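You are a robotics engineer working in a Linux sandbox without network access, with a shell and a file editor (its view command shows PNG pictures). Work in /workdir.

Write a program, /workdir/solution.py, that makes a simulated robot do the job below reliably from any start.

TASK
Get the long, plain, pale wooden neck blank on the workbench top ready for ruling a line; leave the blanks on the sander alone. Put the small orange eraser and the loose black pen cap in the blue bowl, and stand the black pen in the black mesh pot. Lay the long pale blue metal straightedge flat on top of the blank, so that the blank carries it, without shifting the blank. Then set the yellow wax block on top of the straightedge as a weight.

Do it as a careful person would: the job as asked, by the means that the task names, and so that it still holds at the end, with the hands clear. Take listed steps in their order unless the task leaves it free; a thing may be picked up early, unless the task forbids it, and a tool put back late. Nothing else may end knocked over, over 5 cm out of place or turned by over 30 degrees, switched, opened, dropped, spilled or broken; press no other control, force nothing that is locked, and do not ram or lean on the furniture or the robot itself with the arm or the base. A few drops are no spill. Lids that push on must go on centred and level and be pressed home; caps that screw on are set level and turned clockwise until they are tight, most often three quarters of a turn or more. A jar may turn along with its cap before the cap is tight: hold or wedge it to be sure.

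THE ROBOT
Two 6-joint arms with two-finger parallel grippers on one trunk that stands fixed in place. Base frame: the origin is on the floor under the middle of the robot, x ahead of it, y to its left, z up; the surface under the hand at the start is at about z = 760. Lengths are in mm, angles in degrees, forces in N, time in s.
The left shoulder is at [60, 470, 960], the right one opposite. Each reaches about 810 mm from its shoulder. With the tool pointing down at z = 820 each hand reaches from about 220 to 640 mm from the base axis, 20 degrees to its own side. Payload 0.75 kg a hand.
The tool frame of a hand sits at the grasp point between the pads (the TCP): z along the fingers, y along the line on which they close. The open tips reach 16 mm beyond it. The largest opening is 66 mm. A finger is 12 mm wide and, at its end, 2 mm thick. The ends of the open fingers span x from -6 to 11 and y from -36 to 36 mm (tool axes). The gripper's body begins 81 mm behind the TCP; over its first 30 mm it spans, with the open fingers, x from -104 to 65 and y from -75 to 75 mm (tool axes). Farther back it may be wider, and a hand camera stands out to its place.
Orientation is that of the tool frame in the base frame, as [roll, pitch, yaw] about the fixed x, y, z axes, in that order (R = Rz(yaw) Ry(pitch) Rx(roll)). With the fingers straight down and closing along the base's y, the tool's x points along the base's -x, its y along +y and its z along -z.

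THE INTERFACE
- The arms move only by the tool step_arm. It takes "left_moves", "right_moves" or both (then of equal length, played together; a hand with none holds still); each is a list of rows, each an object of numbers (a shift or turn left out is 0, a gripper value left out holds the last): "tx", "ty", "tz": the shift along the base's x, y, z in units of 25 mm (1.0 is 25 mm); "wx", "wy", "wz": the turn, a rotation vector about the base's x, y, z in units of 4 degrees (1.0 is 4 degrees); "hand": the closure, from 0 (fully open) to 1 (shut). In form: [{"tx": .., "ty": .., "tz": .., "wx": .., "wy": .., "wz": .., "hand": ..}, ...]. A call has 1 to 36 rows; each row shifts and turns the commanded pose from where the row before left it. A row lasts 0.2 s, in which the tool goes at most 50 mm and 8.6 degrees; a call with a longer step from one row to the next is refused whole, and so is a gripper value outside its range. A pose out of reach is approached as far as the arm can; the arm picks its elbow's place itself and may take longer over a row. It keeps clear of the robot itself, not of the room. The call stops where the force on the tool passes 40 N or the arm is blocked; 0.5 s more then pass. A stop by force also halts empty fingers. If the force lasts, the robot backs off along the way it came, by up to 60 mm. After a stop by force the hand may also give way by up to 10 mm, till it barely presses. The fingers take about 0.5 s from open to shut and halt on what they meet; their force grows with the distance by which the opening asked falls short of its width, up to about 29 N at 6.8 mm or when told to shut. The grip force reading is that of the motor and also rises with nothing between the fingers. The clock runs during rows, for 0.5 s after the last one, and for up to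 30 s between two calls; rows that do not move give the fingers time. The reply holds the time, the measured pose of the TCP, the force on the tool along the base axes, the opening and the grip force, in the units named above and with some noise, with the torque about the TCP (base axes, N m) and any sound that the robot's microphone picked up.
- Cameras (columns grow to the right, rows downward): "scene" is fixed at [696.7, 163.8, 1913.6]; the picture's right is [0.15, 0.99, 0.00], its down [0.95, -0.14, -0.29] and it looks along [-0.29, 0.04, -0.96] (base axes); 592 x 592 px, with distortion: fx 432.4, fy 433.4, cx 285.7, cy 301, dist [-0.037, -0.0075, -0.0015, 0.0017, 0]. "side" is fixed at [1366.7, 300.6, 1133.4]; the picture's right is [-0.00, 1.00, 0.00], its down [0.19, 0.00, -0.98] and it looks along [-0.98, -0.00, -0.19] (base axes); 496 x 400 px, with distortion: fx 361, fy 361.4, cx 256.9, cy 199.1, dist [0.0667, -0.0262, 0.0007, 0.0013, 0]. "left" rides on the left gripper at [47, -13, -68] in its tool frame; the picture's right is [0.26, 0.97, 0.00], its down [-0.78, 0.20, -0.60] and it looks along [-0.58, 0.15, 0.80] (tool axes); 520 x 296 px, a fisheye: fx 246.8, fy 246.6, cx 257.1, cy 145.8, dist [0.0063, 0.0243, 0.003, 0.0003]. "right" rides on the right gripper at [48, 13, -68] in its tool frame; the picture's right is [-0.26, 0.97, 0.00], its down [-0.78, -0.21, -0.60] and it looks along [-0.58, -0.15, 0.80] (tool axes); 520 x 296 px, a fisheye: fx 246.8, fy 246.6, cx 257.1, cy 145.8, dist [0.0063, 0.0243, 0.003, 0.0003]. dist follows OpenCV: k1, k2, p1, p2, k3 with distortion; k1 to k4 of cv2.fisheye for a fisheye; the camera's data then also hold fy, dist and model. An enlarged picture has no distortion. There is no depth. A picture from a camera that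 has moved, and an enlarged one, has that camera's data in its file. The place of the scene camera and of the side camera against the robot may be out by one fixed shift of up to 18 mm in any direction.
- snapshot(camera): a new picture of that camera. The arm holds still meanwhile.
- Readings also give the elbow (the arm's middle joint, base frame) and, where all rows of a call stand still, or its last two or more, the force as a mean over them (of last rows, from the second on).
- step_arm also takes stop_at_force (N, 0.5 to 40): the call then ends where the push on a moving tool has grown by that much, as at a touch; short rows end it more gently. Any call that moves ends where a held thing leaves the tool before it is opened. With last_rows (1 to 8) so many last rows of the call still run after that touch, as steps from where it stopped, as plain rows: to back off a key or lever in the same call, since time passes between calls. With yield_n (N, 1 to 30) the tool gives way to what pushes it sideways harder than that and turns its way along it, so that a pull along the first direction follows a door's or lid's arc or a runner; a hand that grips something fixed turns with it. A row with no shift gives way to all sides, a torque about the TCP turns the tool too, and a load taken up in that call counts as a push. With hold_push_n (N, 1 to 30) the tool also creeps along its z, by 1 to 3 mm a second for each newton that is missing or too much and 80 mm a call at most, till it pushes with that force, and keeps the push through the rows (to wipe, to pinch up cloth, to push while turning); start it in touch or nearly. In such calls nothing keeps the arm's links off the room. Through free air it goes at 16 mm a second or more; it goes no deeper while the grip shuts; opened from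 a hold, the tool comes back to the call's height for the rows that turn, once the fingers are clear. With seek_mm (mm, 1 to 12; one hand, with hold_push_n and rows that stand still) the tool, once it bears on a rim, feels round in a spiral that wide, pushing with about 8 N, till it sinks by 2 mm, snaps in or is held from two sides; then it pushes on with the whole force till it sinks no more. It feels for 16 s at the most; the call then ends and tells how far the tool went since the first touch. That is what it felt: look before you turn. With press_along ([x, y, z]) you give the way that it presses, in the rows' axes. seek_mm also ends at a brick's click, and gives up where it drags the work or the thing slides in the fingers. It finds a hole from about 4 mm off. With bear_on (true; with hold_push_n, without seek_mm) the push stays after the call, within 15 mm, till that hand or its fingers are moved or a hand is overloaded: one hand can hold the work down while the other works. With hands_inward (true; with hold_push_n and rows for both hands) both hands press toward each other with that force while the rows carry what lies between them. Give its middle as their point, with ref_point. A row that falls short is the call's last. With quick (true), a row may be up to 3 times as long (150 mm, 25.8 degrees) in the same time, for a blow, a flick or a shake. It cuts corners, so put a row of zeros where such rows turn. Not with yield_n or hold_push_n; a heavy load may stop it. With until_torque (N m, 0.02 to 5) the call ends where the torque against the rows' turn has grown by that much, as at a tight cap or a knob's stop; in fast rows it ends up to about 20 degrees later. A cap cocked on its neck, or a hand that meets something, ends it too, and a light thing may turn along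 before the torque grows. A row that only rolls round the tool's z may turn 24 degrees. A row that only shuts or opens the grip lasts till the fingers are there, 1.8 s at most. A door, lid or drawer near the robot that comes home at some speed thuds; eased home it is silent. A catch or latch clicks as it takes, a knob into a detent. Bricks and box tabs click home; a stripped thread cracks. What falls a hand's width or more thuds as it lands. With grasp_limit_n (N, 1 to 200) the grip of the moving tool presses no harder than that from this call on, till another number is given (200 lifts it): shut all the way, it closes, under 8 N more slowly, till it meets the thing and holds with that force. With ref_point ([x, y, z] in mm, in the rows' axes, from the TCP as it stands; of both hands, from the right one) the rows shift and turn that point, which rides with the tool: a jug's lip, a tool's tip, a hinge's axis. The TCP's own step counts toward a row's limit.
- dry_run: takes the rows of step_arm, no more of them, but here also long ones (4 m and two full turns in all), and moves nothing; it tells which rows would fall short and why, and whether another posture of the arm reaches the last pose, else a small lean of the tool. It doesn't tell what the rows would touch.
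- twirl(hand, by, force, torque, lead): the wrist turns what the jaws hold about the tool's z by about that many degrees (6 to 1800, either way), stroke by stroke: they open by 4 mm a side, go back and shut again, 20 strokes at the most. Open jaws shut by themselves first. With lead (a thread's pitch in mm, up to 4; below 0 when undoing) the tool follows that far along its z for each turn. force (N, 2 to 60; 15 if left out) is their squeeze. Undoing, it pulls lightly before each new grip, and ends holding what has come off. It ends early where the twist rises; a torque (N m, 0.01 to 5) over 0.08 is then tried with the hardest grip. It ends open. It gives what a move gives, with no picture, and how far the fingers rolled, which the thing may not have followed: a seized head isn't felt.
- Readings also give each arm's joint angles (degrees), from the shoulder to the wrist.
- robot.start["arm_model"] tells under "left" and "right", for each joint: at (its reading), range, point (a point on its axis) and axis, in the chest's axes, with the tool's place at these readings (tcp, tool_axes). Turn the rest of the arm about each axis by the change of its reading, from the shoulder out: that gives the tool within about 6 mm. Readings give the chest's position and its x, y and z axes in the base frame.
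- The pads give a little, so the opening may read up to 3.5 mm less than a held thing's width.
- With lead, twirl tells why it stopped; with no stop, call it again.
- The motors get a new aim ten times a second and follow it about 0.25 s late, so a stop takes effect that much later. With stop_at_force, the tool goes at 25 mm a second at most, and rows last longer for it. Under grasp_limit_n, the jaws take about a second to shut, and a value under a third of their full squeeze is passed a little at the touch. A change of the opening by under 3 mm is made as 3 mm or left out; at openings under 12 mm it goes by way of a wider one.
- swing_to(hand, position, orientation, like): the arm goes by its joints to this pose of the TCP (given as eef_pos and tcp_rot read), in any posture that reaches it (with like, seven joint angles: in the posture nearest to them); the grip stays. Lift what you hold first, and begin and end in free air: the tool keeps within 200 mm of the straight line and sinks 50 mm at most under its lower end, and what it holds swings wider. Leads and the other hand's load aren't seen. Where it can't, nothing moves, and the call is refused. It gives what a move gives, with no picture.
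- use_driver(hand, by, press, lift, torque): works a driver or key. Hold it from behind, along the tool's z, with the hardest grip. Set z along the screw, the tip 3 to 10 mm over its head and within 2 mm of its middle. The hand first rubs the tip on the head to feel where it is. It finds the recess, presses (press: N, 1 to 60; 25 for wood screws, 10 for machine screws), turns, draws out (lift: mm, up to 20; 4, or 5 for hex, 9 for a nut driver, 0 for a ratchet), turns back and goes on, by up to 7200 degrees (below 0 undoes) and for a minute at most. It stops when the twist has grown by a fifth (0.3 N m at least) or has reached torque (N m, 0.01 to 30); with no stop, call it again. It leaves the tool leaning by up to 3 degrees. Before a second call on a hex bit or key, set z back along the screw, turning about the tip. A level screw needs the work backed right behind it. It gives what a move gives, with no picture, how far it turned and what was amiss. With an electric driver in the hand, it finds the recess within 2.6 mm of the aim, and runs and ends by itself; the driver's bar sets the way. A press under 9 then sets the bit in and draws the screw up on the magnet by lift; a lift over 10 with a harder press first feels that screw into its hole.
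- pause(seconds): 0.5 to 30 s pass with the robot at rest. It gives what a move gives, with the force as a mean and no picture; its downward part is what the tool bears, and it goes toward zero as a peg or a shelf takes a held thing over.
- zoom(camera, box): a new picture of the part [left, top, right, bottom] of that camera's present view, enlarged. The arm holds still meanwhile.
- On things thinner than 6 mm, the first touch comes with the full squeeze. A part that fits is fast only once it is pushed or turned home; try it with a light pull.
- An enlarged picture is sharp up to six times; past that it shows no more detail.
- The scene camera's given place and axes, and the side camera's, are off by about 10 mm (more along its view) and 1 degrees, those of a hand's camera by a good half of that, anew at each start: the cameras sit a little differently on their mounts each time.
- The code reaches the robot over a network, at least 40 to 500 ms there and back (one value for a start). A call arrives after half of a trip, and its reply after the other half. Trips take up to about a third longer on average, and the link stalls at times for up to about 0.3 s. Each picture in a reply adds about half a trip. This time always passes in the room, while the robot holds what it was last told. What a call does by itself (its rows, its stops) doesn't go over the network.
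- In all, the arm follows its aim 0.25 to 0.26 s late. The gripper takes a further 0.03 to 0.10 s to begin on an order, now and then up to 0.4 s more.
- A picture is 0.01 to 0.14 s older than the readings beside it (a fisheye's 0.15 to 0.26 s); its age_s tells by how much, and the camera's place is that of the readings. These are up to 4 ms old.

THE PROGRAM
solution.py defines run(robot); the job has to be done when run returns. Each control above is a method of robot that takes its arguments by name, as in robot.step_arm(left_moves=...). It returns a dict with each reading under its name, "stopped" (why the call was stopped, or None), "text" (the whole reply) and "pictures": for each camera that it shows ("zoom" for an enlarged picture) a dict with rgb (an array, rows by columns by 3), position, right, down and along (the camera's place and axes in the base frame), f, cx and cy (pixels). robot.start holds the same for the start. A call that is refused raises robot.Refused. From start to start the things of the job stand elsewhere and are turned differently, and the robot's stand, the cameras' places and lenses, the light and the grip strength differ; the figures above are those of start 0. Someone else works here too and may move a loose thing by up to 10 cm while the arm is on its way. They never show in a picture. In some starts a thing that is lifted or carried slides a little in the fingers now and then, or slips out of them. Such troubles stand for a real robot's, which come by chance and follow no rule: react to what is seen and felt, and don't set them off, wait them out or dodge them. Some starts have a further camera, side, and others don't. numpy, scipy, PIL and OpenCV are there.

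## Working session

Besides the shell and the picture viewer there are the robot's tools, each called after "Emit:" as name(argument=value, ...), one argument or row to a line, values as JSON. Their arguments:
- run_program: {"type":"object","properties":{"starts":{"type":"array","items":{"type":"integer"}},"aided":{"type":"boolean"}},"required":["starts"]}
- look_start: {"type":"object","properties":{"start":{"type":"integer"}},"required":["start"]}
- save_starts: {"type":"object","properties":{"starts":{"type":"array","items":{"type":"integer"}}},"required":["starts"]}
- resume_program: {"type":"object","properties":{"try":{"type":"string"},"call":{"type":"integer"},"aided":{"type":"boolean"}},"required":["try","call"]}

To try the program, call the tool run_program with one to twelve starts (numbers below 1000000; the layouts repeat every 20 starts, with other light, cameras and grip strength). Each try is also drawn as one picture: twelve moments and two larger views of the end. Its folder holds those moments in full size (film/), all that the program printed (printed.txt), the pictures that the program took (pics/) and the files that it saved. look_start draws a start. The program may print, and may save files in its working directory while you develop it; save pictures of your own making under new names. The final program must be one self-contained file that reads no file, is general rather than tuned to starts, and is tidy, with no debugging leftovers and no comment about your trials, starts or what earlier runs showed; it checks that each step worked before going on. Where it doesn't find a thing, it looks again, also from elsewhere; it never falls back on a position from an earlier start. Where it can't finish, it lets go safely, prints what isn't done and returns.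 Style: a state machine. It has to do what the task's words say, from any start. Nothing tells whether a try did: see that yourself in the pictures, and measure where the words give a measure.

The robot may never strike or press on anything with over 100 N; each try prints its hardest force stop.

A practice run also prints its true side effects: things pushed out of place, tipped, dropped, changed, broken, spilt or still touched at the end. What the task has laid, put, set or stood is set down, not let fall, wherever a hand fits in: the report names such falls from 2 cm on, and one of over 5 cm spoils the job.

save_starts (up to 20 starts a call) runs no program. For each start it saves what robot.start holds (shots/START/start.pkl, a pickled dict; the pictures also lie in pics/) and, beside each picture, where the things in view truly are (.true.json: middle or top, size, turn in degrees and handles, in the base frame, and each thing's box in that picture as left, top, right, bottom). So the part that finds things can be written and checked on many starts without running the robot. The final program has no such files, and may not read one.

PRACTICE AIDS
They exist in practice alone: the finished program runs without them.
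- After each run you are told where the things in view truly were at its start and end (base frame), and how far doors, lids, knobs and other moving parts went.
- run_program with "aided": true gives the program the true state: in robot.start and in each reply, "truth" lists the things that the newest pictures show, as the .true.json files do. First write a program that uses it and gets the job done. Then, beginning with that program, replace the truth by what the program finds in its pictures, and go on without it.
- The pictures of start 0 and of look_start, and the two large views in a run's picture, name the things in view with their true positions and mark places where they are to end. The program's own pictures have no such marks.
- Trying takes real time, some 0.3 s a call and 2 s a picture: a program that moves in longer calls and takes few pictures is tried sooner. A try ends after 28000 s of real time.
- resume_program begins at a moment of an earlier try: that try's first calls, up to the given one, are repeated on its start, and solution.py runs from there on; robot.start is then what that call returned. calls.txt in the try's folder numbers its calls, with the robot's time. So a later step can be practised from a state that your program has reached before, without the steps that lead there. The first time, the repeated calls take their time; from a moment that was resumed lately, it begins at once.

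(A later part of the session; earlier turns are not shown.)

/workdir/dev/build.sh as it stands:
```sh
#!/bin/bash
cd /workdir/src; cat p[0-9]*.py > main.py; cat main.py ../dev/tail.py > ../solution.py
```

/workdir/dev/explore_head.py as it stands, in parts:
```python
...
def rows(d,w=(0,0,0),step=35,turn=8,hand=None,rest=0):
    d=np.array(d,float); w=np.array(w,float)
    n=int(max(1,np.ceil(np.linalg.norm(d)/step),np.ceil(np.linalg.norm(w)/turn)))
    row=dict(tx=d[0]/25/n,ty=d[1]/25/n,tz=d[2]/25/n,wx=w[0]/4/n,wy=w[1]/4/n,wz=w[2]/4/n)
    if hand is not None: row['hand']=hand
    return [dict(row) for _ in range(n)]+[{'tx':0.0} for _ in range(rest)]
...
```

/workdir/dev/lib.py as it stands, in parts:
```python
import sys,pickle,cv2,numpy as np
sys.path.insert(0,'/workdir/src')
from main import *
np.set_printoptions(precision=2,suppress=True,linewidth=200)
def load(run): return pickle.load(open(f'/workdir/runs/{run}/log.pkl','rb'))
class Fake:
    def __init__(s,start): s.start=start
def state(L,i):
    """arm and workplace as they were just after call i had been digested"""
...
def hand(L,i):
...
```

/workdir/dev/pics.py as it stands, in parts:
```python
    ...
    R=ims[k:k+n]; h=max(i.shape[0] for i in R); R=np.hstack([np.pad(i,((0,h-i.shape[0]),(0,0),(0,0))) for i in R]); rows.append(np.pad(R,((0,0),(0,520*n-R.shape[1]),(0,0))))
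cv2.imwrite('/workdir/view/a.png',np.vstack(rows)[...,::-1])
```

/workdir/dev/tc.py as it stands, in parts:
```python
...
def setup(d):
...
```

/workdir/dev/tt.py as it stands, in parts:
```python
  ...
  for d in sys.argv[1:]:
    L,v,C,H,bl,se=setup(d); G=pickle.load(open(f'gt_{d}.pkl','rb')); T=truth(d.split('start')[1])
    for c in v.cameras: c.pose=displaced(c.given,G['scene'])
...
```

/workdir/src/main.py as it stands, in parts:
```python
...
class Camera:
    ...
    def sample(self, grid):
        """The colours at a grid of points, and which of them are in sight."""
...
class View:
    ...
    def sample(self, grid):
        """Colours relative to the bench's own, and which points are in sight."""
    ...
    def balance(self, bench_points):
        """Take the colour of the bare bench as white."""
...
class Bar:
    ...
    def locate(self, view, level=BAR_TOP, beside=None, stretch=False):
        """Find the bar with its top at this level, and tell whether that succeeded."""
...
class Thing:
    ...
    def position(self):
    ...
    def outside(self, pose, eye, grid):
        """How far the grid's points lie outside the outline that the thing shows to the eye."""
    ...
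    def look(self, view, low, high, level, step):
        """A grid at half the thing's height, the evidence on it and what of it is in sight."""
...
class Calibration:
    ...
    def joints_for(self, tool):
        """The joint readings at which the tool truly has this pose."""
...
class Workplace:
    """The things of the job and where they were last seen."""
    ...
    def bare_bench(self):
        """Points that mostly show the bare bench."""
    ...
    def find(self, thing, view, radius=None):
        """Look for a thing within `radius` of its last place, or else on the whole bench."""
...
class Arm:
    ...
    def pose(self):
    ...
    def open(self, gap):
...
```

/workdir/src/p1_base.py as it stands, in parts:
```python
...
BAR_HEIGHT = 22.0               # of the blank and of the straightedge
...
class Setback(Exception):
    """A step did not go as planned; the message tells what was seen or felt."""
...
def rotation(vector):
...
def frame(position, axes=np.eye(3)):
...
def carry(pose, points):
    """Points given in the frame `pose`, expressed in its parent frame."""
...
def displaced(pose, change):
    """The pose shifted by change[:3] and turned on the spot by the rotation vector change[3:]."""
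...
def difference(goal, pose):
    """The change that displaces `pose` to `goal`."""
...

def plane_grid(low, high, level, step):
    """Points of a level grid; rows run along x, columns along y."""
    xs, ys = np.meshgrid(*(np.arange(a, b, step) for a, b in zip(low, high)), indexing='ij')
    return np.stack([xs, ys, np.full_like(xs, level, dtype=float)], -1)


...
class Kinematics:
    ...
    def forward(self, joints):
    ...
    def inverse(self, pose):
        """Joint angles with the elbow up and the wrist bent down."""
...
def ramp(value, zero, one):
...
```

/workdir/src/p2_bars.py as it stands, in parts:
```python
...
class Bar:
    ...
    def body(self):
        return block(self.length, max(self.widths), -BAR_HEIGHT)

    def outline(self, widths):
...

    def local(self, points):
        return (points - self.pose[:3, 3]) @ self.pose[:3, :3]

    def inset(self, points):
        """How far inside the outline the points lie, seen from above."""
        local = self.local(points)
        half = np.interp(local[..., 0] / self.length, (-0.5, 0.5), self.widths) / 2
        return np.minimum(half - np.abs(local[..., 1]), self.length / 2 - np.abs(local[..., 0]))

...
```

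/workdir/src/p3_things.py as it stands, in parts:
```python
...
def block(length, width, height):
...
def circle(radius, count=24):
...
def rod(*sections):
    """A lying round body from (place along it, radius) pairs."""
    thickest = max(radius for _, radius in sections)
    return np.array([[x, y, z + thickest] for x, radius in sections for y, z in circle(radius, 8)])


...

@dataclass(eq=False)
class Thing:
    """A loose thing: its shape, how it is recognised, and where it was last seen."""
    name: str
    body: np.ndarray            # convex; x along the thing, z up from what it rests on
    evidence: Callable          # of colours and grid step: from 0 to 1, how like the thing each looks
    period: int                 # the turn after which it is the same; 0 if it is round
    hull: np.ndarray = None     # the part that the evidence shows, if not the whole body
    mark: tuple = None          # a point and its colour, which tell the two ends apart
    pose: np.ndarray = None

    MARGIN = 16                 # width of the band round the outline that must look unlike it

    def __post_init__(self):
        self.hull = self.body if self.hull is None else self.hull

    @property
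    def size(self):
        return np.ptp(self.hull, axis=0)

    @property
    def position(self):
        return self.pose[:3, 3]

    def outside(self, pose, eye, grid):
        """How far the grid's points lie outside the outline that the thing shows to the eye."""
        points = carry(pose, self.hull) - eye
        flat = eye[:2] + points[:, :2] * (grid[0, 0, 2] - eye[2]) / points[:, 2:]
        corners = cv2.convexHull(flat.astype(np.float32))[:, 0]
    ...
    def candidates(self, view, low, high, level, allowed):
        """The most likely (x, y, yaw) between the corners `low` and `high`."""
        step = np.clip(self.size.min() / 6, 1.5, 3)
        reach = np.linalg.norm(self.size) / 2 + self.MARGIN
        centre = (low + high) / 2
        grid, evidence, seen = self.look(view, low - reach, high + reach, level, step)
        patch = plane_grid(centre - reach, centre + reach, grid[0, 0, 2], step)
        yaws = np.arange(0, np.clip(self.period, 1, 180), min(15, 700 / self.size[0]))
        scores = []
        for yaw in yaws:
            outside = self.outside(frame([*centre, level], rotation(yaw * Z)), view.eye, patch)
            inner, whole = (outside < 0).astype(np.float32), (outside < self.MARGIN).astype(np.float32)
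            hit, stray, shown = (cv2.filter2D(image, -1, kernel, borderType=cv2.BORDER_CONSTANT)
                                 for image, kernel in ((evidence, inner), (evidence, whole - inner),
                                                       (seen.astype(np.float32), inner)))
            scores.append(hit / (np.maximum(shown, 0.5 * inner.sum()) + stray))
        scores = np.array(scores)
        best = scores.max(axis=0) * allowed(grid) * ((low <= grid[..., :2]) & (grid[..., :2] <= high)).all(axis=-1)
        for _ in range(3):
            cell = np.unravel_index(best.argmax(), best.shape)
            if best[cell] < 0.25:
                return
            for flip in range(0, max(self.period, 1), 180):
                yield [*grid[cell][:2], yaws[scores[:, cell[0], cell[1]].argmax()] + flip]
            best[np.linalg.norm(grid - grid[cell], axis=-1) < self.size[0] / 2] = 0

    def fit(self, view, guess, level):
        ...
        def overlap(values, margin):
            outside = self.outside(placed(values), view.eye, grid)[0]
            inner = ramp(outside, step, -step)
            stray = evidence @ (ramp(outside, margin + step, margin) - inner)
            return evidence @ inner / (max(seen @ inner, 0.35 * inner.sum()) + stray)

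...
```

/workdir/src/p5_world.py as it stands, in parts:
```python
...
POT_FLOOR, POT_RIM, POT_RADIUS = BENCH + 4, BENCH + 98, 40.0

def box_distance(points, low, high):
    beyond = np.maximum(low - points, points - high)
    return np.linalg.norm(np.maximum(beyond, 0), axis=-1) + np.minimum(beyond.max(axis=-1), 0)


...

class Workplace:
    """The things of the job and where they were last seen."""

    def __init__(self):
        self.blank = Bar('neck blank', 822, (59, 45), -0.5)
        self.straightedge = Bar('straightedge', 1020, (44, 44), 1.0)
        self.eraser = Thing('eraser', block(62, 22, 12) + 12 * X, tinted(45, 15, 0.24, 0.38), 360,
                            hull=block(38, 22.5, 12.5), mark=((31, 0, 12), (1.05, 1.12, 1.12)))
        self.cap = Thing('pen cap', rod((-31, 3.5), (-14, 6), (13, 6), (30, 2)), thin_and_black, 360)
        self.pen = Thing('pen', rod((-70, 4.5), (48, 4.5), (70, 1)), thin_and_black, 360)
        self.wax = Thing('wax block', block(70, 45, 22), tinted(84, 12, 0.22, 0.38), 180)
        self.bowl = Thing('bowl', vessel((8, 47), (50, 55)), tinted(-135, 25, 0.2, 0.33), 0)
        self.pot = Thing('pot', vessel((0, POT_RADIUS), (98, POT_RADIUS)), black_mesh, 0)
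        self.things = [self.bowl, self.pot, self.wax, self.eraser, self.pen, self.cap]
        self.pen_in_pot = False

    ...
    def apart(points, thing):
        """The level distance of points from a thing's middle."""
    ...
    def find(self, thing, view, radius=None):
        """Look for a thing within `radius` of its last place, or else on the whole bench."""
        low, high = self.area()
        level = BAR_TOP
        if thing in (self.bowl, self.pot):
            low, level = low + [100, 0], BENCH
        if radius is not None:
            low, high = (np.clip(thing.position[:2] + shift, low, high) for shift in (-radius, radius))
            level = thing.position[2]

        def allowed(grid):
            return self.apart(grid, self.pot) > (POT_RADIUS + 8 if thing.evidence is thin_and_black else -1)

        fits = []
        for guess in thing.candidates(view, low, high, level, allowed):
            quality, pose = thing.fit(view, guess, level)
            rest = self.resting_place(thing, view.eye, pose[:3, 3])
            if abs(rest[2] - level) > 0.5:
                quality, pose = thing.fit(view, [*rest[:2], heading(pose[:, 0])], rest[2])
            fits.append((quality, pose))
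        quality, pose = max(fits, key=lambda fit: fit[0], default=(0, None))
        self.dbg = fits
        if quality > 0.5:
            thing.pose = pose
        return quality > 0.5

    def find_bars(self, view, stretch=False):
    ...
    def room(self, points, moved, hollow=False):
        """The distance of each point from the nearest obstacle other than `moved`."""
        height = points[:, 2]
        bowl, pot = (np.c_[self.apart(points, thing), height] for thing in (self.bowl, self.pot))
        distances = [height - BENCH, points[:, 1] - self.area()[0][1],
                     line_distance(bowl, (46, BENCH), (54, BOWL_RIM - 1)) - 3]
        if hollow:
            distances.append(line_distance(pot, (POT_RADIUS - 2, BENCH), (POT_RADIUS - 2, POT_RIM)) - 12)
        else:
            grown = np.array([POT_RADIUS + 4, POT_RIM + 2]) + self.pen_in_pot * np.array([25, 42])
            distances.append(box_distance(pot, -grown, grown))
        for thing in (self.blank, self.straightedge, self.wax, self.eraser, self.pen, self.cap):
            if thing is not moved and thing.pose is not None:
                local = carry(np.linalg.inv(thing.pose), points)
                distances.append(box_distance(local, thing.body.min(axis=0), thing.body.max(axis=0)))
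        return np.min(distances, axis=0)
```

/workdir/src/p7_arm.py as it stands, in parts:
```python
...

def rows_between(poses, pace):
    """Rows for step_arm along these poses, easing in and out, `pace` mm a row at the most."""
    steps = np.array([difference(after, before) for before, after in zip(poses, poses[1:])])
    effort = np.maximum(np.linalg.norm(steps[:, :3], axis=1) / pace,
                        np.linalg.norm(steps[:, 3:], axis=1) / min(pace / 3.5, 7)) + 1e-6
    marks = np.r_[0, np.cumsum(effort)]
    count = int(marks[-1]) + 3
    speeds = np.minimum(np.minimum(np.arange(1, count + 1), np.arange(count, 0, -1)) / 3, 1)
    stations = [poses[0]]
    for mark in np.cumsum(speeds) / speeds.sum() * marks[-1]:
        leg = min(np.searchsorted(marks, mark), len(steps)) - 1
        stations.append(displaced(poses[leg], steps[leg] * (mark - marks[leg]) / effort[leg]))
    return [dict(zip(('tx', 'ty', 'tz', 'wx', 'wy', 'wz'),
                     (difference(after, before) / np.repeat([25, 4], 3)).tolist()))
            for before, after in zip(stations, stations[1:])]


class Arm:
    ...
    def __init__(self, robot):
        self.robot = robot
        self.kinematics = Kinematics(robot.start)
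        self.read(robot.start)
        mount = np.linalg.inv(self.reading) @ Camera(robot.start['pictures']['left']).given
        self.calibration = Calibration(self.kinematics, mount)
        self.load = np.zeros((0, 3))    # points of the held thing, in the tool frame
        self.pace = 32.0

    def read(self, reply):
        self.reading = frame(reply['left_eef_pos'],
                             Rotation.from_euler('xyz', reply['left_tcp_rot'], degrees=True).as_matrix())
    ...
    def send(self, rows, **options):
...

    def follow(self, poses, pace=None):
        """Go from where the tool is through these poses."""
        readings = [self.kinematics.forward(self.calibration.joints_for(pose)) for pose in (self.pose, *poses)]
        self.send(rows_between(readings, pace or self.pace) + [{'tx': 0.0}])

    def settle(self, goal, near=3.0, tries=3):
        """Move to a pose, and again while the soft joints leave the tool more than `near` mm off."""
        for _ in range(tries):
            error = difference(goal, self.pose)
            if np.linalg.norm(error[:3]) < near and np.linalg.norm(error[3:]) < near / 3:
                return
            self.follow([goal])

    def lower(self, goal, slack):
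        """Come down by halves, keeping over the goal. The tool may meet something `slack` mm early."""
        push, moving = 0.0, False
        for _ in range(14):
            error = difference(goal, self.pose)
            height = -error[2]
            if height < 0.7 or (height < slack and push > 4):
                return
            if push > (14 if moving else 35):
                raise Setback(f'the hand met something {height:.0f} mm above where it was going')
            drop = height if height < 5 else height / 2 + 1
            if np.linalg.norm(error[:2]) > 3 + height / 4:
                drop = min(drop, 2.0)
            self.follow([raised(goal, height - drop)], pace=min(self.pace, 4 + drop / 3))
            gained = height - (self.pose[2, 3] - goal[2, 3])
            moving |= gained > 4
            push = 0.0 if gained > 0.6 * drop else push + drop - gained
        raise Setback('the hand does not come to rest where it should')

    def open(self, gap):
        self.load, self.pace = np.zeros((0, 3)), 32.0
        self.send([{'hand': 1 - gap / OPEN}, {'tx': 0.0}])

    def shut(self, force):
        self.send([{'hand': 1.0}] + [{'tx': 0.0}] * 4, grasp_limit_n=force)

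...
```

```bash
cd /workdir/dev; cat > d1.py <<'E'
from lib import *
L=load(sys.argv[1]); rows=[]
for a in sys.argv[2:]:
    i,name=a.split(':'); arm,W,v=hand(L,int(i)); t=getattr(W,name); ok=W.find(t,v,130); print(a,ok,sorted([round(float(f[0]),2) for f in W.dbg])[::-1],t.pose[:3,3])
    g,e,s=t.look(v,t.position[:2]-90,t.position[:2]+90,t.position[2],0.6)
    col,_=v.sample(g); o=np.abs(t.outside(t.pose,v.eye,g))<0.35
    A=np.clip(col*160,0,255)*(0.4+0.6*s[...,None]); B=np.repeat(e[...,None]*255,3,2); B[o]=(255,0,0)
    P=v.cameras[0].rgb; P=np.pad(P,((0,A.shape[0]-P.shape[0]),(0,0),(0,0)))
    rows.append(np.hstack([P,A,B]).astype(np.uint8))
cv2.imwrite('/workdir/view/a.png',np.vstack(rows)[...,::-1])
E
python3 pics.py 009_start0; python3 d1.py 009_start0 60:cap 95:pen 89:cap
```

```text
[(3, 'ss'), (4, 'ss'), (5, 'sz'), (6, 'sz'), (7, 'sz'), (11, 'ls'), (14, 'ls'), (18, 'ls'), (22, 'ls'), (26, 'ls'), (31, 'ls'), (44, 'ls'), (55, 'ls'), (60, 'ls'), (64, 'ls'), (78, 'ls'), (89, 'ls'), (95, 'ls'), (99, 'ls'), (103, 'ls'), (107, 'ls'), (121, 'ss'), (122, 'sz'), (134, 'ls'), (135, 'ss'), (136, 'sz'), (142, 'ls'), (143, 'ss'), (156, 'ls'), (157, 'ss'), (172, 'ls'), (173, 'ss'), (179, 'ls'), (187, 'ss'), (188, 'sz'), (189, 'sz'), (190, 'sz'), (195, 'ls'), (206, 'ls'), (207, 'ss'), (219, 'ls'), (223, 'ss'), (224, 'sz'), (225, 'sz'), (226, 'sz')]
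60:cap True [0.74, 0.74, 0.74, 0.73, 0.73, 0.73] [396.43 -41.78 782.  ]
95:pen True [0.64, 0.63, 0.35, 0.32, 0.11, 0.07] [392.71  72.42 782.  ]
89:cap True [0.54, 0.54, 0.54, 0.53, 0.27, 0.26] [556.84 209.12 763.  ]Traceback (most recent call last):
  File "/workdir/dev/d1.py", line 10, in <module>
    cv2.imwrite('/workdir/view/a.png',np.vstack(rows)[...,::-1])
                                      ~~~~~~~~~^^^^^^
    return _nx.concatenate(arrs, 0, dtype=dtype, casting=casting)
           ~~~~~~~~~~~~~~~^^^^^^^^^^^^^^^^^^^^^^^^^^^^^^^^^^^^^^^
ValueError: all the input array dimensions except for the concatenation axis must match exactly, but along dimension 1, the array at index 0 has size 1120 and the array at index 2 has size 1122
```

View /workdir/view/a.png

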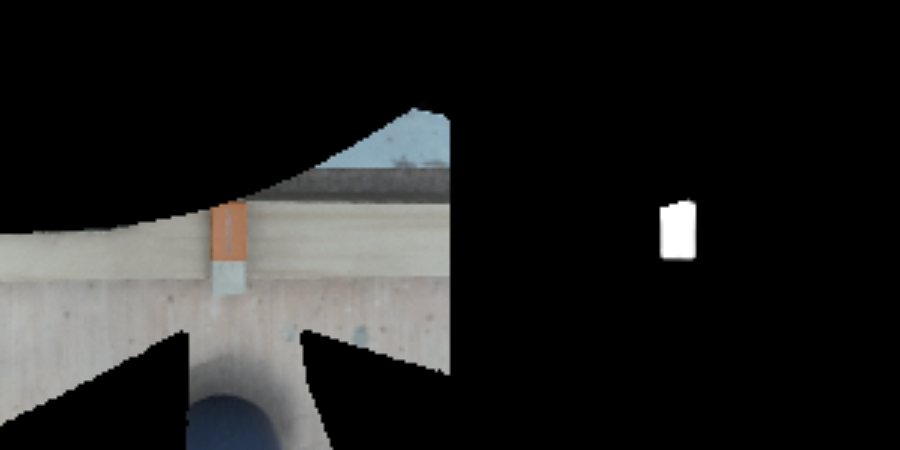

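```bash
cd /workdir/dev; sed -i 's/g,e,s=t.look(v,t.position\[:2\]-90,t.position\[:2\]+90,t.position\[2\],0.6)/g,e,s=t.look(v,t.position[:2]-90,t.position[:2]+89.7,t.position[2],0.6)/' d1.py; python3 d1.py 009_start0 60:cap 95:pen 89:cap
```

```text
60:cap True [0.74, 0.74, 0.74, 0.73, 0.73, 0.73] [396.43 -41.78 782.  ]
95:pen True [0.64, 0.63, 0.35, 0.32, 0.11, 0.07] [392.71  72.42 782.  ]
89:cap True [0.54, 0.54, 0.54, 0.53, 0.27, 0.26] [556.84 209.12 763.  ]
```

View /workdir/view/a.png

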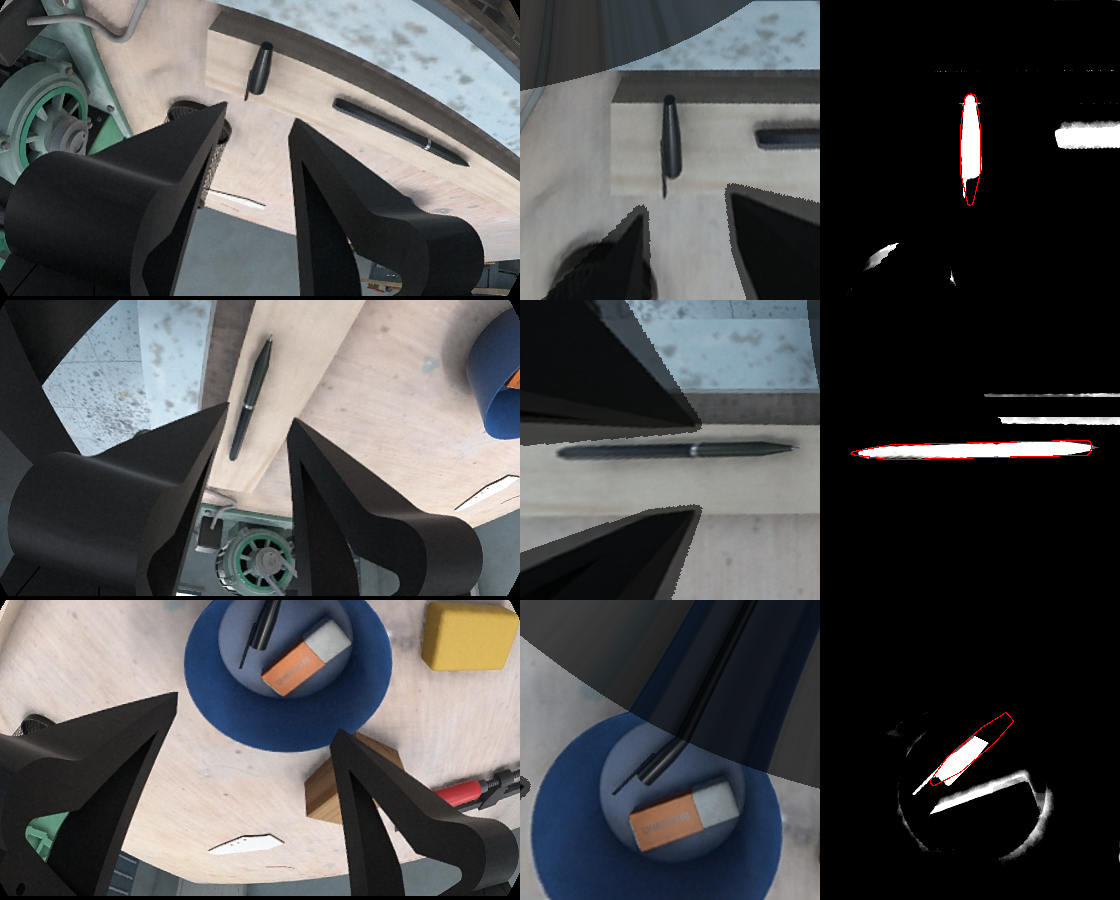

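```bash
cd /workdir/dev; python3 pics.py 009_start0 134 142 156 136 226 157 172 206 219
```

```text
(no output)
```

View /workdir/view/a.png

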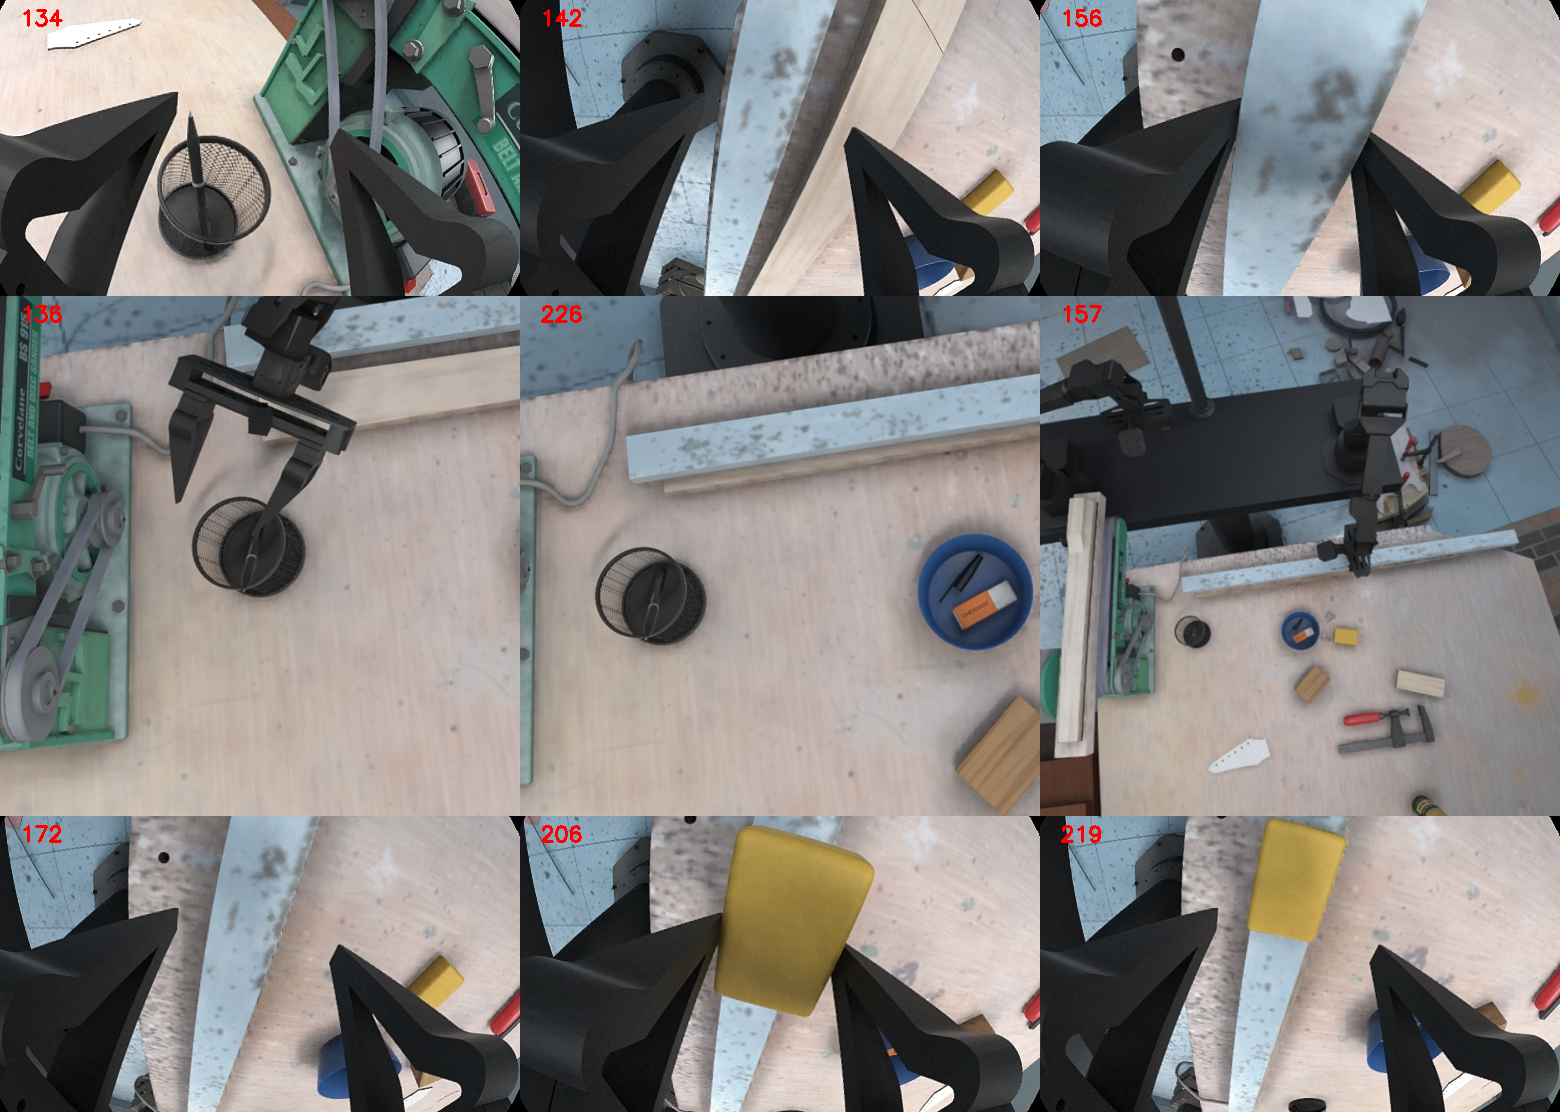

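```bash
cd /workdir; python3 - <<'E'
import json
d=json.load(open('shots/100/pics/000_scene.true.json'))
for t in (d if isinstance(d,list) else d.get('things',d)):
    print({k:v for k,v in t.items() if k not in('box',)} if t['name'] in('straightedge','wax block','long neck blank','ballpoint pen','pen cap') or 'goal' in t['name'] else t['name'])
E
ls runs/009_start0/film; python3 -c "
import cv2
a=cv2.imread('/workdir/runs/009_start0/film.png')[600:1000,120:520]; cv2.imwrite('/workdir/view/a.png',cv2.resize(a[140:300],None,fx=3.5,fy=3.5,interpolation=cv2.INTER_CUBIC))"
```

```text
eraser
parts bowl
{'name': 'pen cap', 'centre': [394.0, -42.0, 787.0], 'size': [13.0, 12.0, 62.0], 'yaw': -87.0, 'tilt': 91, 'foot_top_z': [779.0, 796.0]}
{'name': 'ballpoint pen', 'centre': [388.0, 80.0, 786.0], 'size': [9.0, 9.0, 140.0], 'yaw': 1.0, 'tilt': 90, 'foot_top_z': [780.0, 792.0]}
pen pot
{'name': 'straightedge', 'centre': [328.0, 400.0, 771.0], 'size': [1020.0, 44.0, 22.0], 'yaw': -90.0, 'tilt': 0, 'foot_top_z': [760.0, 782.0]}
{'name': 'long neck blank', 'centre': [400.0, 330.0, 771.0], 'size': [822.0, 59.0, 22.0], 'yaw': -90.0, 'tilt': 0, 'foot_top_z': [760.0, 782.0]}
{'name': 'wax block', 'centre': [612.0, 339.0, 771.0], 'size': [70.0, 45.0, 22.0], 'yaw': -106.0, 'tilt': 0, 'foot_top_z': [760.0, 782.0]}
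tracking knob
shaped neck
rough neck blank
idler roller
disc table
belt tension lever
sanding disc
sander switch
00_0s.png
01_13s.png
02_37s.png
03_72s.png
04_96s.png
05_126s.png
06_173s.png
07_221s.png
08_260s.png
09_312s.png
10_363s.png
11_410s.png
```

View /workdir/start0/pics/000_side.png

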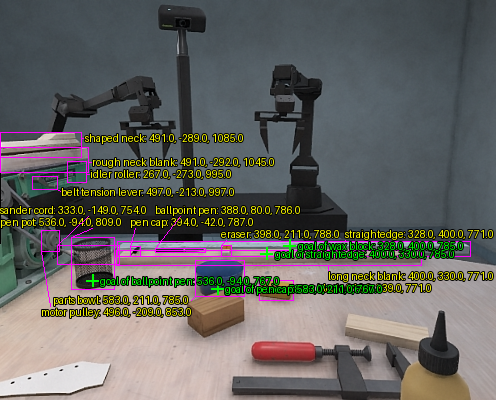

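```bash
cd /workdir && python3 - <<'E'
def sub(p,a,b):
    s=open(p).read(); assert s.count(a)==1,(p,a,s.count(a)); open(p,'w').write(s.replace(a,b))
p='src/p7_arm.py'
sub(p,"""def rows_between(poses, pace):""","""REST = {'tx': 0.0}                  # a row in which the arm stands still


def row(change):
    return dict(zip(('tx', 'ty', 'tz', 'wx', 'wy', 'wz'), (change / np.repeat([25, 4], 3)).tolist()))


def rows_between(poses, pace):""")
sub(p,"""    return [dict(zip(('tx', 'ty', 'tz', 'wx', 'wy', 'wz'),
                     (difference(after, before) / np.repeat([25, 4], 3)).tolist()))
            for before, after in zip(stations, stations[1:])]
""","""    return [row(difference(after, before)) for before, after in zip(stations, stations[1:])]
""")
sub(p,"""        self.pace = 32.0

    def read""","""        self.pace = 32.0
        self.play = np.zeros(6)         # how far each joint trails its command, by friction

    def read""")
s=open(p).read()
a=s.index("    def follow(self"); b=s.index("    def settle(")
s=s[:a]+'''    def measure_play(self):
        """Rock the joints to and fro: at each reversal they lose twice their play."""
        swing, losses = np.array([2.0, -5.0, 4.0, 2.0, 2.0, 2.0]), []
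        for sign in (1, -1, 1, -1, 1):
            before = self.kinematics.inverse(self.reading)
            self.send(rows_between([self.reading, self.kinematics.forward(before + sign * swing)], 12) + [REST])
            losses.append(np.abs(swing) - np.abs(self.kinematics.inverse(self.reading) - before))
        self.play = np.clip(np.mean(losses[1:], axis=0) / 2, 0, 2.5)

    def follow(self, poses, pace=None):
        """Go through these poses. Each joint is led by its play, which is let out again at the end."""
        path = [self.calibration.joints_for(pose) for pose in (self.pose, *poses)]
        lead, commands = np.zeros(6), [path[0]]
        for before, after in zip(path, path[1:]):
            lead = np.clip(lead + (after - before) / 0.2, -1, 1)
            commands += [before + lead * self.play, after + lead * self.play]
        commands = [self.kinematics.forward(joints) for joints in commands]
        let_out = row(difference(self.kinematics.forward(path[-1]), commands[-1]))
        self.send(rows_between(commands, pace or self.pace) + [REST, REST, let_out])

    def straight_to(self, goal, pace=None):
        start = self.pose
        change = difference(goal, start)
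        shares = np.linspace(0, 1, int(np.linalg.norm(change[:3]) / 12) + 2)[1:]
        self.follow([displaced(start, share * change) for share in shares], pace)

'''+s[b:]
s=s.replace("            self.follow([goal])\n","            self.straight_to(goal)\n")
a=s.index("    def lower(self"); b=s.index("    def open(")
s=s[:a]+'''    def lower(self, goal, slack):
        """Come down by halves, keeping over the goal. The tool may meet something `slack` mm early."""
        unmade = np.zeros(6)            # what was commanded since the tool last sank freely
        for _ in range(14):
            start = self.pose
            error = difference(goal, start)
            height, push = -error[2], -unmade[2]
            if height < 0.8 or push > (3.5 if height < slack else 14):
                break
            drop = max(height, 1.5) if height < 5 else height / 2 + 1
            change = np.r_[error[:2], -drop, error[3:]]
            if height < 2.5 or (height < slack and push > 0):
                change = np.r_[-drop * Z, 0, 0, 0]
            elif np.linalg.norm(error[:2]) > 3 + height / 2:
                change[2] = 0
            self.straight_to(displaced(start, change), pace=min(self.pace, 7 + drop / 3))
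            made = difference(self.pose, start)
            unmade = np.zeros(6) if made[2] < 0.6 * change[2] else unmade + change - made
        if push > 2:
            self.send([row(-unmade)])
        if height > slack:
            raise Setback(f'the hand met something {height:.0f} mm above where it was going')

'''+s[b:]
s=s.replace("{'tx': 0.0}])","REST])").replace("[{'tx': 0.0}] * 4","[REST] * 4")
open(p,'w').write(s)

p='src/p5_world.py'
sub(p,"""        self.cap = Thing('pen cap', rod((-31, 3.5), (-14, 6), (13, 6), (30, 2)), thin_and_black, 360)
        self.pen = Thing('pen', rod((-70, 4.5), (48, 4.5), (70, 1)), thin_and_black, 360)
""","""        self.cap = Thing('pen cap', rod((33, 2), (22, 6)), thin_and_black, 180, hull=rod((25, 4.5), (10, 6)))
        self.pen = Thing('pen', rod((70, 3), (55, 4.5)), thin_and_black, 180)
""")
sub(p,"""        def allowed(grid):
            return self.apart(grid, self.pot) > (POT_RADIUS + 8 if thing.evidence is thin_and_black else -1)
""","""        def allowed(points):
            free = ((low <= points[..., :2]) & (points[..., :2] <= high)).all(axis=-1)
            if thing in (self.pen, self.cap):
                free &= self.apart(points, self.pot) > POT_RADIUS + 8
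            if thing is self.cap and self.pen.pose is not None:
                free &= self.pen.distance(points) > 6
            return free
""")
sub(p,"""            fits.append((quality, pose))
""","""            fits.append((quality * allowed(pose[:3, 3]), pose))
""")
sub(p,"""        if quality > 0.5:
            thing.pose = pose
        return quality > 0.5
""","""        if quality < 0.5:
            return False
        if thing.period == 180 and thing.pose is not None and pose[:, 0] @ thing.pose[:, 0] < 0:
            pose = pose @ frame(0, rotation(180 * Z))
        thing.pose = pose
        return True

    def sees_pen_in_pot(self, view):
        \"\"\"Look for a thick black line that rises out of the pot and over its rim.\"\"\"
        middle = self.pot.position[:2]
        rim, foot = np.array([(np.r_[middle + top, POT_RIM], np.r_[middle + bottom, POT_FLOOR])
                              for top in circle(POT_RADIUS - 7, 90)
                              for bottom in (*circle(POT_RADIUS - 8, 16), *circle(16, 8))
                              if top @ bottom <= 0]).swapaxes(0, 1)
        along = unit(rim - foot)[:, None]
        axis = foot[:, None] + np.linspace(80, 126, 16)[:, None] * along
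        across = unit(np.cross(along, axis - view.eye))
        samples = [view.sample(axis + offset * across) for offset in (-8, -1.5, 0, 1.5, 8)]
        left, *core, right = (colours.max(axis=-1) for colours, _ in samples)
        core = np.max(core, axis=0)
        line = ramp(core / np.minimum(left, right), 0.8, 0.5) * ramp(core, 0.65, 0.45)
        score = (line * np.all([seen for _, seen in samples], axis=0)).mean(axis=1).max()
        self.dbg = score
        return score > 0.6
""")
sub(p,"""                local = carry(np.linalg.inv(thing.pose), points)
                distances.append(box_distance(local, thing.body.min(axis=0), thing.body.max(axis=0)))
""","""                distances.append(thing.distance(points))
""")
s=open(p).read()
a=s.index("def box_distance"); b=s.index("class Workplace")
helpers=s[a:b]; open(p,'w').write(s[:a]+s[b:])
p='src/p1_base.py'
sub(p,"def plane_grid(","""def unit(vectors):
    return vectors / np.linalg.norm(vectors, axis=-1, keepdims=True)


"""+helpers+"def plane_grid(")
p='src/p2_bars.py'
sub(p,"""@dataclass(eq=False)
class Bar:""","""class Solid:
    \"\"\"Something with a pose and with a body, given by points on its skin.\"\"\"

    @property
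    def position(self):
        return self.pose[:3, 3]

    def local(self, points):
        return (points - self.position) @ self.pose[:3, :3]

    def distance(self, points):
        return box_distance(self.local(points), self.body.min(axis=0), self.body.max(axis=0))


@dataclass(eq=False)
class Bar(Solid):""")
sub(p,"""        return block(self.length, max(self.widths), -BAR_HEIGHT)
""","""        return np.vstack([block(share * self.length, max(self.widths), -BAR_HEIGHT)
                          for share in np.linspace(0.1, 1, 10)])
""")
sub(p,"""    def local(self, points):
        return (points - self.pose[:3, 3]) @ self.pose[:3, :3]

    def inset""","    def inset")
p='src/p3_things.py'
sub(p,"class Thing:","class Thing(Solid):")
sub(p,"""    @property
    def position(self):
        return self.pose[:3, 3]

""","")
sub(p,'''    """A lying round body from (place along it, radius) pairs."""
    thickest = max(radius for _, radius in sections)
    return np.array([[x, y, z + thickest] for x, radius in sections for y, z in circle(radius, 8)])
''','''    """A lying round body, alike at both ends, from (distance from its middle, radius) pairs."""
    thickest = max(radius for _, radius in sections)
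    return np.array([[end * x, y, z + thickest]
                     for end in (-1, 1) for x, radius in sections for y, z in circle(radius, 8)])
''')
sub(p,"best = scores.max(axis=0) * allowed(grid) * ((low <= grid[..., :2]) & (grid[..., :2] <= high)).all(axis=-1)","best = scores.max(axis=0) * allowed(grid)")
sub(p,"0.35 * inner.sum()","0.5 * inner.sum()")
E
dev/build.sh; cd dev; python3 tt.py 003_start0 003_start1 003_start3 004_start13 004_start2 004_start5 004_start6 2>&1 | cut -c1-220; cat > d3.py <<'E'
from lib import *
L=load(sys.argv[1])
for i,e in enumerate(L):
    if e[0]=='snapshot' and e[1]['camera']=='left' and e[3]['poses']['pot'] is not None:
        arm,W,v=hand(L,i); W.sees_pen_in_pot(v); print(i,round(float(W.dbg),2),end=' | ')
E
python3 d3.py 009_start0
```

```text
003_start0 bowl 0.97/0.00 (0.2,-0.3) | pot 0.86/0.00 (0.2,0.2) | wax bl 0.92/0.00 (-0.2,-0.3) 74 | eraser 0.90/0.00 (-10.3,0.2) 1 | pen 0.85/0.21 (-0.3,-3.8) 91 | pen ca 0.67/0.32 (-5.2,-0.4) -1 3.0
     bowl 0.97/0.00 (0.9,-1.1) v0.5 | pot 0.87/0.00 (-0.7,0.7) v0.8 | wax bl 0.87/0.00 (-1.1,-1.2) 75 v1.0
     wax bl 0.86/0.00 (-1.5,-1.0) 77 v1.0
     eraser 0.92/0.00 (-10.9,0.2) -1 v1.0 | pen 0.83/0.15 (-0.5,-4.1) 91 v1.0
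     eraser 0.93/0.00 (-9.8,1.0) 2 v0.9
     eraser 0.96/0.00 (-10.9,1.3) -1 v0.8
     bowl 0.96/0.00 (1.4,0.1) v0.6
     wax bl 0.90/0.00 (-2.0,-0.6) 74 v1.0
     bowl 0.97/0.00 (-0.1,0.2) v1.0 | wax bl 0.88/0.00 (-1.0,-1.9) 73 v1.0
     bowl 0.97/0.00 (0.1,-0.6) v1.0 | pen ca 0.58/0.00 (-5.1,2.2) 180 v1.0
     pen 0.73/0.00 (-1.3,-5.1) 91 v1.0 | pen ca 0.72/0.00 (-4.2,-0.3) -1 v1.0
     pen 0.77/0.35 (-1.5,-6.1) 90 v0.9
     pen 0.82/0.20 (-0.5,0.9) 91 v0.7
     bowl 0.95/0.00 (2.4,1.2) v0.5 | pen 0.78/0.22 (-0.3,-4.1) 91 v1.0 | pen ca 0.64/0.00 (-6.4,1.5) 177 v1.0
     wax bl 0.86/0.00 (-1.5,-1.0) 76 v1.0
     eraser 0.95/0.00 (-10.2,0.1) -1 v1.0
     wax bl 0.87/0.00 (-1.5,-1.0) 76 v1.0
003_start1 bowl 0.97/0.00 (-0.3,0.2) | pot 0.88/0.00 (0.4,1.0) | wax bl 0.93/0.00 (-0.5,-0.1) 53 | eraser 0.92/0.00 (-11.4,0.4) 1 | pen 0.85/0.21 (-0.3,-4.3) 91 | pen ca 0.69/0.40 (-4.7,0.1) -1 3.1
     bowl 0.96/0.00 (-0.9,-0.6) v0.6 | pot 0.70/0.00 (-1.1,2.1) v0.8 | wax bl 0.92/0.00 (-2.2,-1.9) 52 v1.0
     wax bl 0.92/0.00 (0.7,1.9) 52 v0.9
     eraser 0.93/0.00 (-10.9,0.6) 0 v1.0 | pen 0.81/0.14 (-0.8,-2.6) 91 v1.0
     wax bl 0.87/0.00 (0.3,2.7) 51 v1.0 | eraser 0.92/0.00 (-10.0,1.8) 4 v0.9
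     wax bl 0.89/0.00 (-1.2,0.6) 53 v0.9 | eraser 0.90/0.00 (-10.0,1.1) 4 v1.0
     wax bl 0.89/0.00 (1.0,-2.0) 57 v0.6
     wax bl 0.88/0.00 (-2.2,-0.4) 53 v1.0 | eraser 0.92/0.00 (-9.9,1.6) 1 v1.0
     wax bl 0.94/0.00 (-0.6,0.5) 52 v0.8
     wax bl 0.91/0.00 (31.8,-32.9) 58 v0.9
     bowl 0.97/0.00 (-1.1,0.1) v1.0
     bowl 0.95/0.00 (4.9,0.7) v1.0 | pot 0.80/0.74 (-1.6,2.4) v0.9 | pen ca 0.56/0.27 (-5.2,2.9) 0 v1.0
     pen 0.71/0.37 (-1.8,-5.1) 91 v1.0 | pen ca 0.70/0.00 (-4.2,-0.1) -1 v1.0
     pot 0.94/0.00 (-2.8,0.2) v1.0 | pen 0.74/0.38 (-3.0,-7.6) 90 v0.6
     pen 0.82/0.21 (-0.8,5.4) 91 v0.6
     bowl 0.96/0.00 (0.4,1.2) v0.6 | pen 0.79/0.31 (-0.8,0.9) 91 v1.0 | pen ca 0.60/0.00 (-5.8,2.1) 178 v1.0
     wax bl 0.90/0.00 (39.7,-36.6) 53 v0.8
     eraser 0.96/0.00 (-10.5,0.2) 0 v1.0
     wax bl 0.91/0.00 (39.7,-36.6) 54 v0.8
003_start3 bowl 0.97/0.00 (-0.6,-0.2) | pot 0.92/0.00 (-2.8,0.8) | wax bl 0.92/0.00 (0.3,-0.0) 66 | eraser 0.96/0.00 (-10.6,0.2) 0 | pen 0.83/0.37 (-0.5,-4.3) 91 | pen ca 0.64/0.49 (-4.4,-0.7) -1 2.9
     bowl 0.96/0.00 (-0.8,0.4) v1.0 | pot 0.74/0.00 (-1.9,1.9) v0.6 | wax bl 0.90/0.00 (-1.4,-1.9) 64 v1.0
     bowl 0.95/0.00 (-0.8,0.6) v0.8
     bowl 0.97/0.00 (4.2,-2.6) v0.8 | eraser 0.91/0.00 (-10.1,0.2) 0 v1.0 | pen 0.79/0.16 (-0.8,-4.6) 92 v0.9
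     wax bl 0.86/0.00 (-1.5,-1.9) 64 v1.0 | eraser 0.95/0.00 (-10.1,0.5) 0 v0.6
     wax bl 0.88/0.00 (-0.7,-0.8) 68 v1.0
     wax bl 0.89/0.00 (-1.0,-0.7) 63 v1.0
     wax bl 0.87/0.00 (-1.7,-0.5) 64 v1.0 | eraser 0.92/0.00 (-10.1,1.5) 1 v0.9
     wax bl 0.90/0.00 (0.5,1.1) 62 v0.8
     wax bl 0.91/0.00 (0.6,4.3) 68 v0.6
     wax bl 0.92/0.00 (-1.0,-1.5) 66 v1.0
     pot 0.82/0.00 (-3.4,2.2) v1.0 | pen ca 0.57/0.40 (-5.4,1.9) -1 v1.0
     pen 0.69/0.21 (-3.0,-3.1) 90 v1.0 | pen ca 0.72/0.00 (-13.4,-0.6) 1 v0.9
     pen 0.80/0.18 (-0.5,0.9) 91 v0.8
     pen 0.76/0.16 (-0.5,-4.1) 91 v1.0 | pen ca 0.59/0.00 (-7.4,1.7) -3 v1.0
     bowl 0.95/0.00 (-0.8,0.6) v0.8
     eraser 0.95/0.00 (-10.3,0.6) -0 v1.0
     bowl 0.95/0.00 (-0.8,0.6) v0.8
004_start13 bowl 0.97/0.00 (-0.6,-0.1) | pot 0.88/0.42 (0.2,-0.3) | wax bl 0.91/0.00 (0.1,0.2) 12 | eraser 0.93/0.00 (-11.1,1.0) 0 | pen 0.84/0.23 (-0.3,-3.8) 91 | pen ca 0.68/0.46 (-4.9,-0.7) -1 2.9
     pot 0.75/0.00 (-1.4,2.4) v0.7 | wax bl 0.89/0.72 (1.1,1.4) 13 v0.8 | pen 0.55/0.00 (-1.8,0.9) 92 v1.0 | pen ca 0.75/0.00 (-13.9,2.2) 1 v0.5
     wax bl 0.91/0.00 (-3.3,-0.0) 10 v1.0 | eraser 0.92/0.00 (-10.7,0.8) -1 v1.0
     wax bl 0.62/0.00 (-9.4,-4.7) 14 v0.6
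     bowl 0.96/0.00 (-1.1,-0.1) v1.0 | pot 0.91/0.00 (-2.7,3.3) v0.6
004_start2 bowl 0.97/0.00 (-0.8,0.3) | pot 0.89/0.00 (0.2,0.3) | wax bl 0.93/0.00 (-0.4,0.2) 134 | eraser 0.94/0.00 (-11.1,0.4) 0 | pen 0.82/0.15 (-0.5,-3.8) 91 | pen ca 0.69/0.37 (-4.9,-0.2) 0 2.8
     pot 0.74/0.68 (-5.2,1.3) v0.5 | wax bl 0.89/0.00 (1.9,-1.1) 136 v1.0
     eraser 0.94/0.00 (-10.6,1.2) 0 v1.0
     bowl 0.95/0.00 (4.1,-0.1) v0.8 | pot 0.76/0.00 (-11.2,7.6) v0.9 | wax bl 0.88/0.00 (1.0,0.8) 130 v0.6
004_start5 bowl 0.97/0.00 (-0.1,-0.4) | pot 0.91/0.00 (-0.3,0.2) | wax bl 0.93/0.00 (-0.3,0.1) 56 | eraser 0.91/0.00 (-10.3,0.5) -0 | pen 0.85/0.20 (-0.3,-3.8) 91 | pen ca 0.69/0.29 (-5.7,-0.4) -1 3.1
     wax bl 0.88/0.00 (-1.7,-1.1) 56 v1.0
     eraser 0.92/0.00 (-10.5,1.4) 0 v1.0
     bowl 0.96/0.00 (-0.4,1.1) v0.8 | pot 0.70/0.00 (-4.9,5.6) v0.5 | wax bl 0.90/0.00 (-2.4,-1.6) 55 v0.9
004_start6 bowl 0.97/0.00 (0.2,0.1) | pot 0.92/0.00 (-0.1,-0.2) | wax bl 0.93/0.00 (-0.4,0.0) 62 | eraser 0.92/0.00 (-11.1,0.4) 0 | pen 0.85/0.16 (-0.3,-3.8) 91 | pen ca 0.67/0.37 (-5.4,-0.2) 0 2.9
     wax bl 0.89/0.00 (-1.4,-1.7) 60 v1.0
     eraser 0.91/0.00 (-10.4,0.9) 0 v1.0
     bowl 0.98/0.00 (-1.1,-0.1) v0.9
31 0.0 | 44 0.0 | 55 0.0 | 60 0.0 | 64 0.0 | 78 0.3 | 89 0.0 | 95 0.0 | 99 0.0 | 103 0.0 | 107 0.0 | 134 0.74 | 142 0.0 | 156 0.0 | 172 0.0 | 179 0.0 | 195 0.0 | 206 0.0 | 219 0.0 | 
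```

```bash
cd /workdir/dev; cat > d2.py <<'E'
from tt import *
rows=[]
for d in sys.argv[1:]:
    L,v,C,H,bl,se=setup(d); G=pickle.load(open(f'gt_{d}.pkl','rb'))
    for c in v.cameras: c.pose=displaced(c.given,G['scene'])
    W=Workplace(); W.straightedge.locate(v); W.blank.locate(v,beside=W.straightedge); v.balance(W.bare_bench())
    for th in W.things: W.find(th,v)
    t=W.cap; ims=[]
    for q,p in sorted(W.dbg,key=lambda f:-f[0])[:2]:
        print(d,round(float(q),2),p[:3,3])
        g,e,s=t.look(v,p[:2,3]-60,p[:2,3]+59.7,p[2,3],0.6); col,_=v.sample(g); o=np.abs(t.outside(p,v.eye,g))<0.35
        A=np.clip(col*160,0,255); B=np.repeat(e[...,None]*255,3,2); B[o]=(255,0,0); ims+=[A,B]
    rows.append(np.hstack(ims).astype(np.uint8))
cv2.imwrite('/workdir/view/a.png',np.vstack(rows)[...,::-1])
E
python3 d2.py 003_start1 003_start3 004_start13 004_start2
```

```text
003_start1 0.69 [389.35 -41.9  782.  ]
003_start1 0.4 [ 460.13 -112.74  760.  ]
003_start3 0.64 [389.6  -42.65 782.  ]
003_start3 0.49 [432.66 265.71 760.  ]
004_start13 0.68 [389.1  -42.65 782.  ]
004_start13 0.46 [691.03 216.26 760.  ]
004_start2 0.69 [339.1    7.85 782.  ]
004_start2 0.37 [506.28  -1.15 760.  ]
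```

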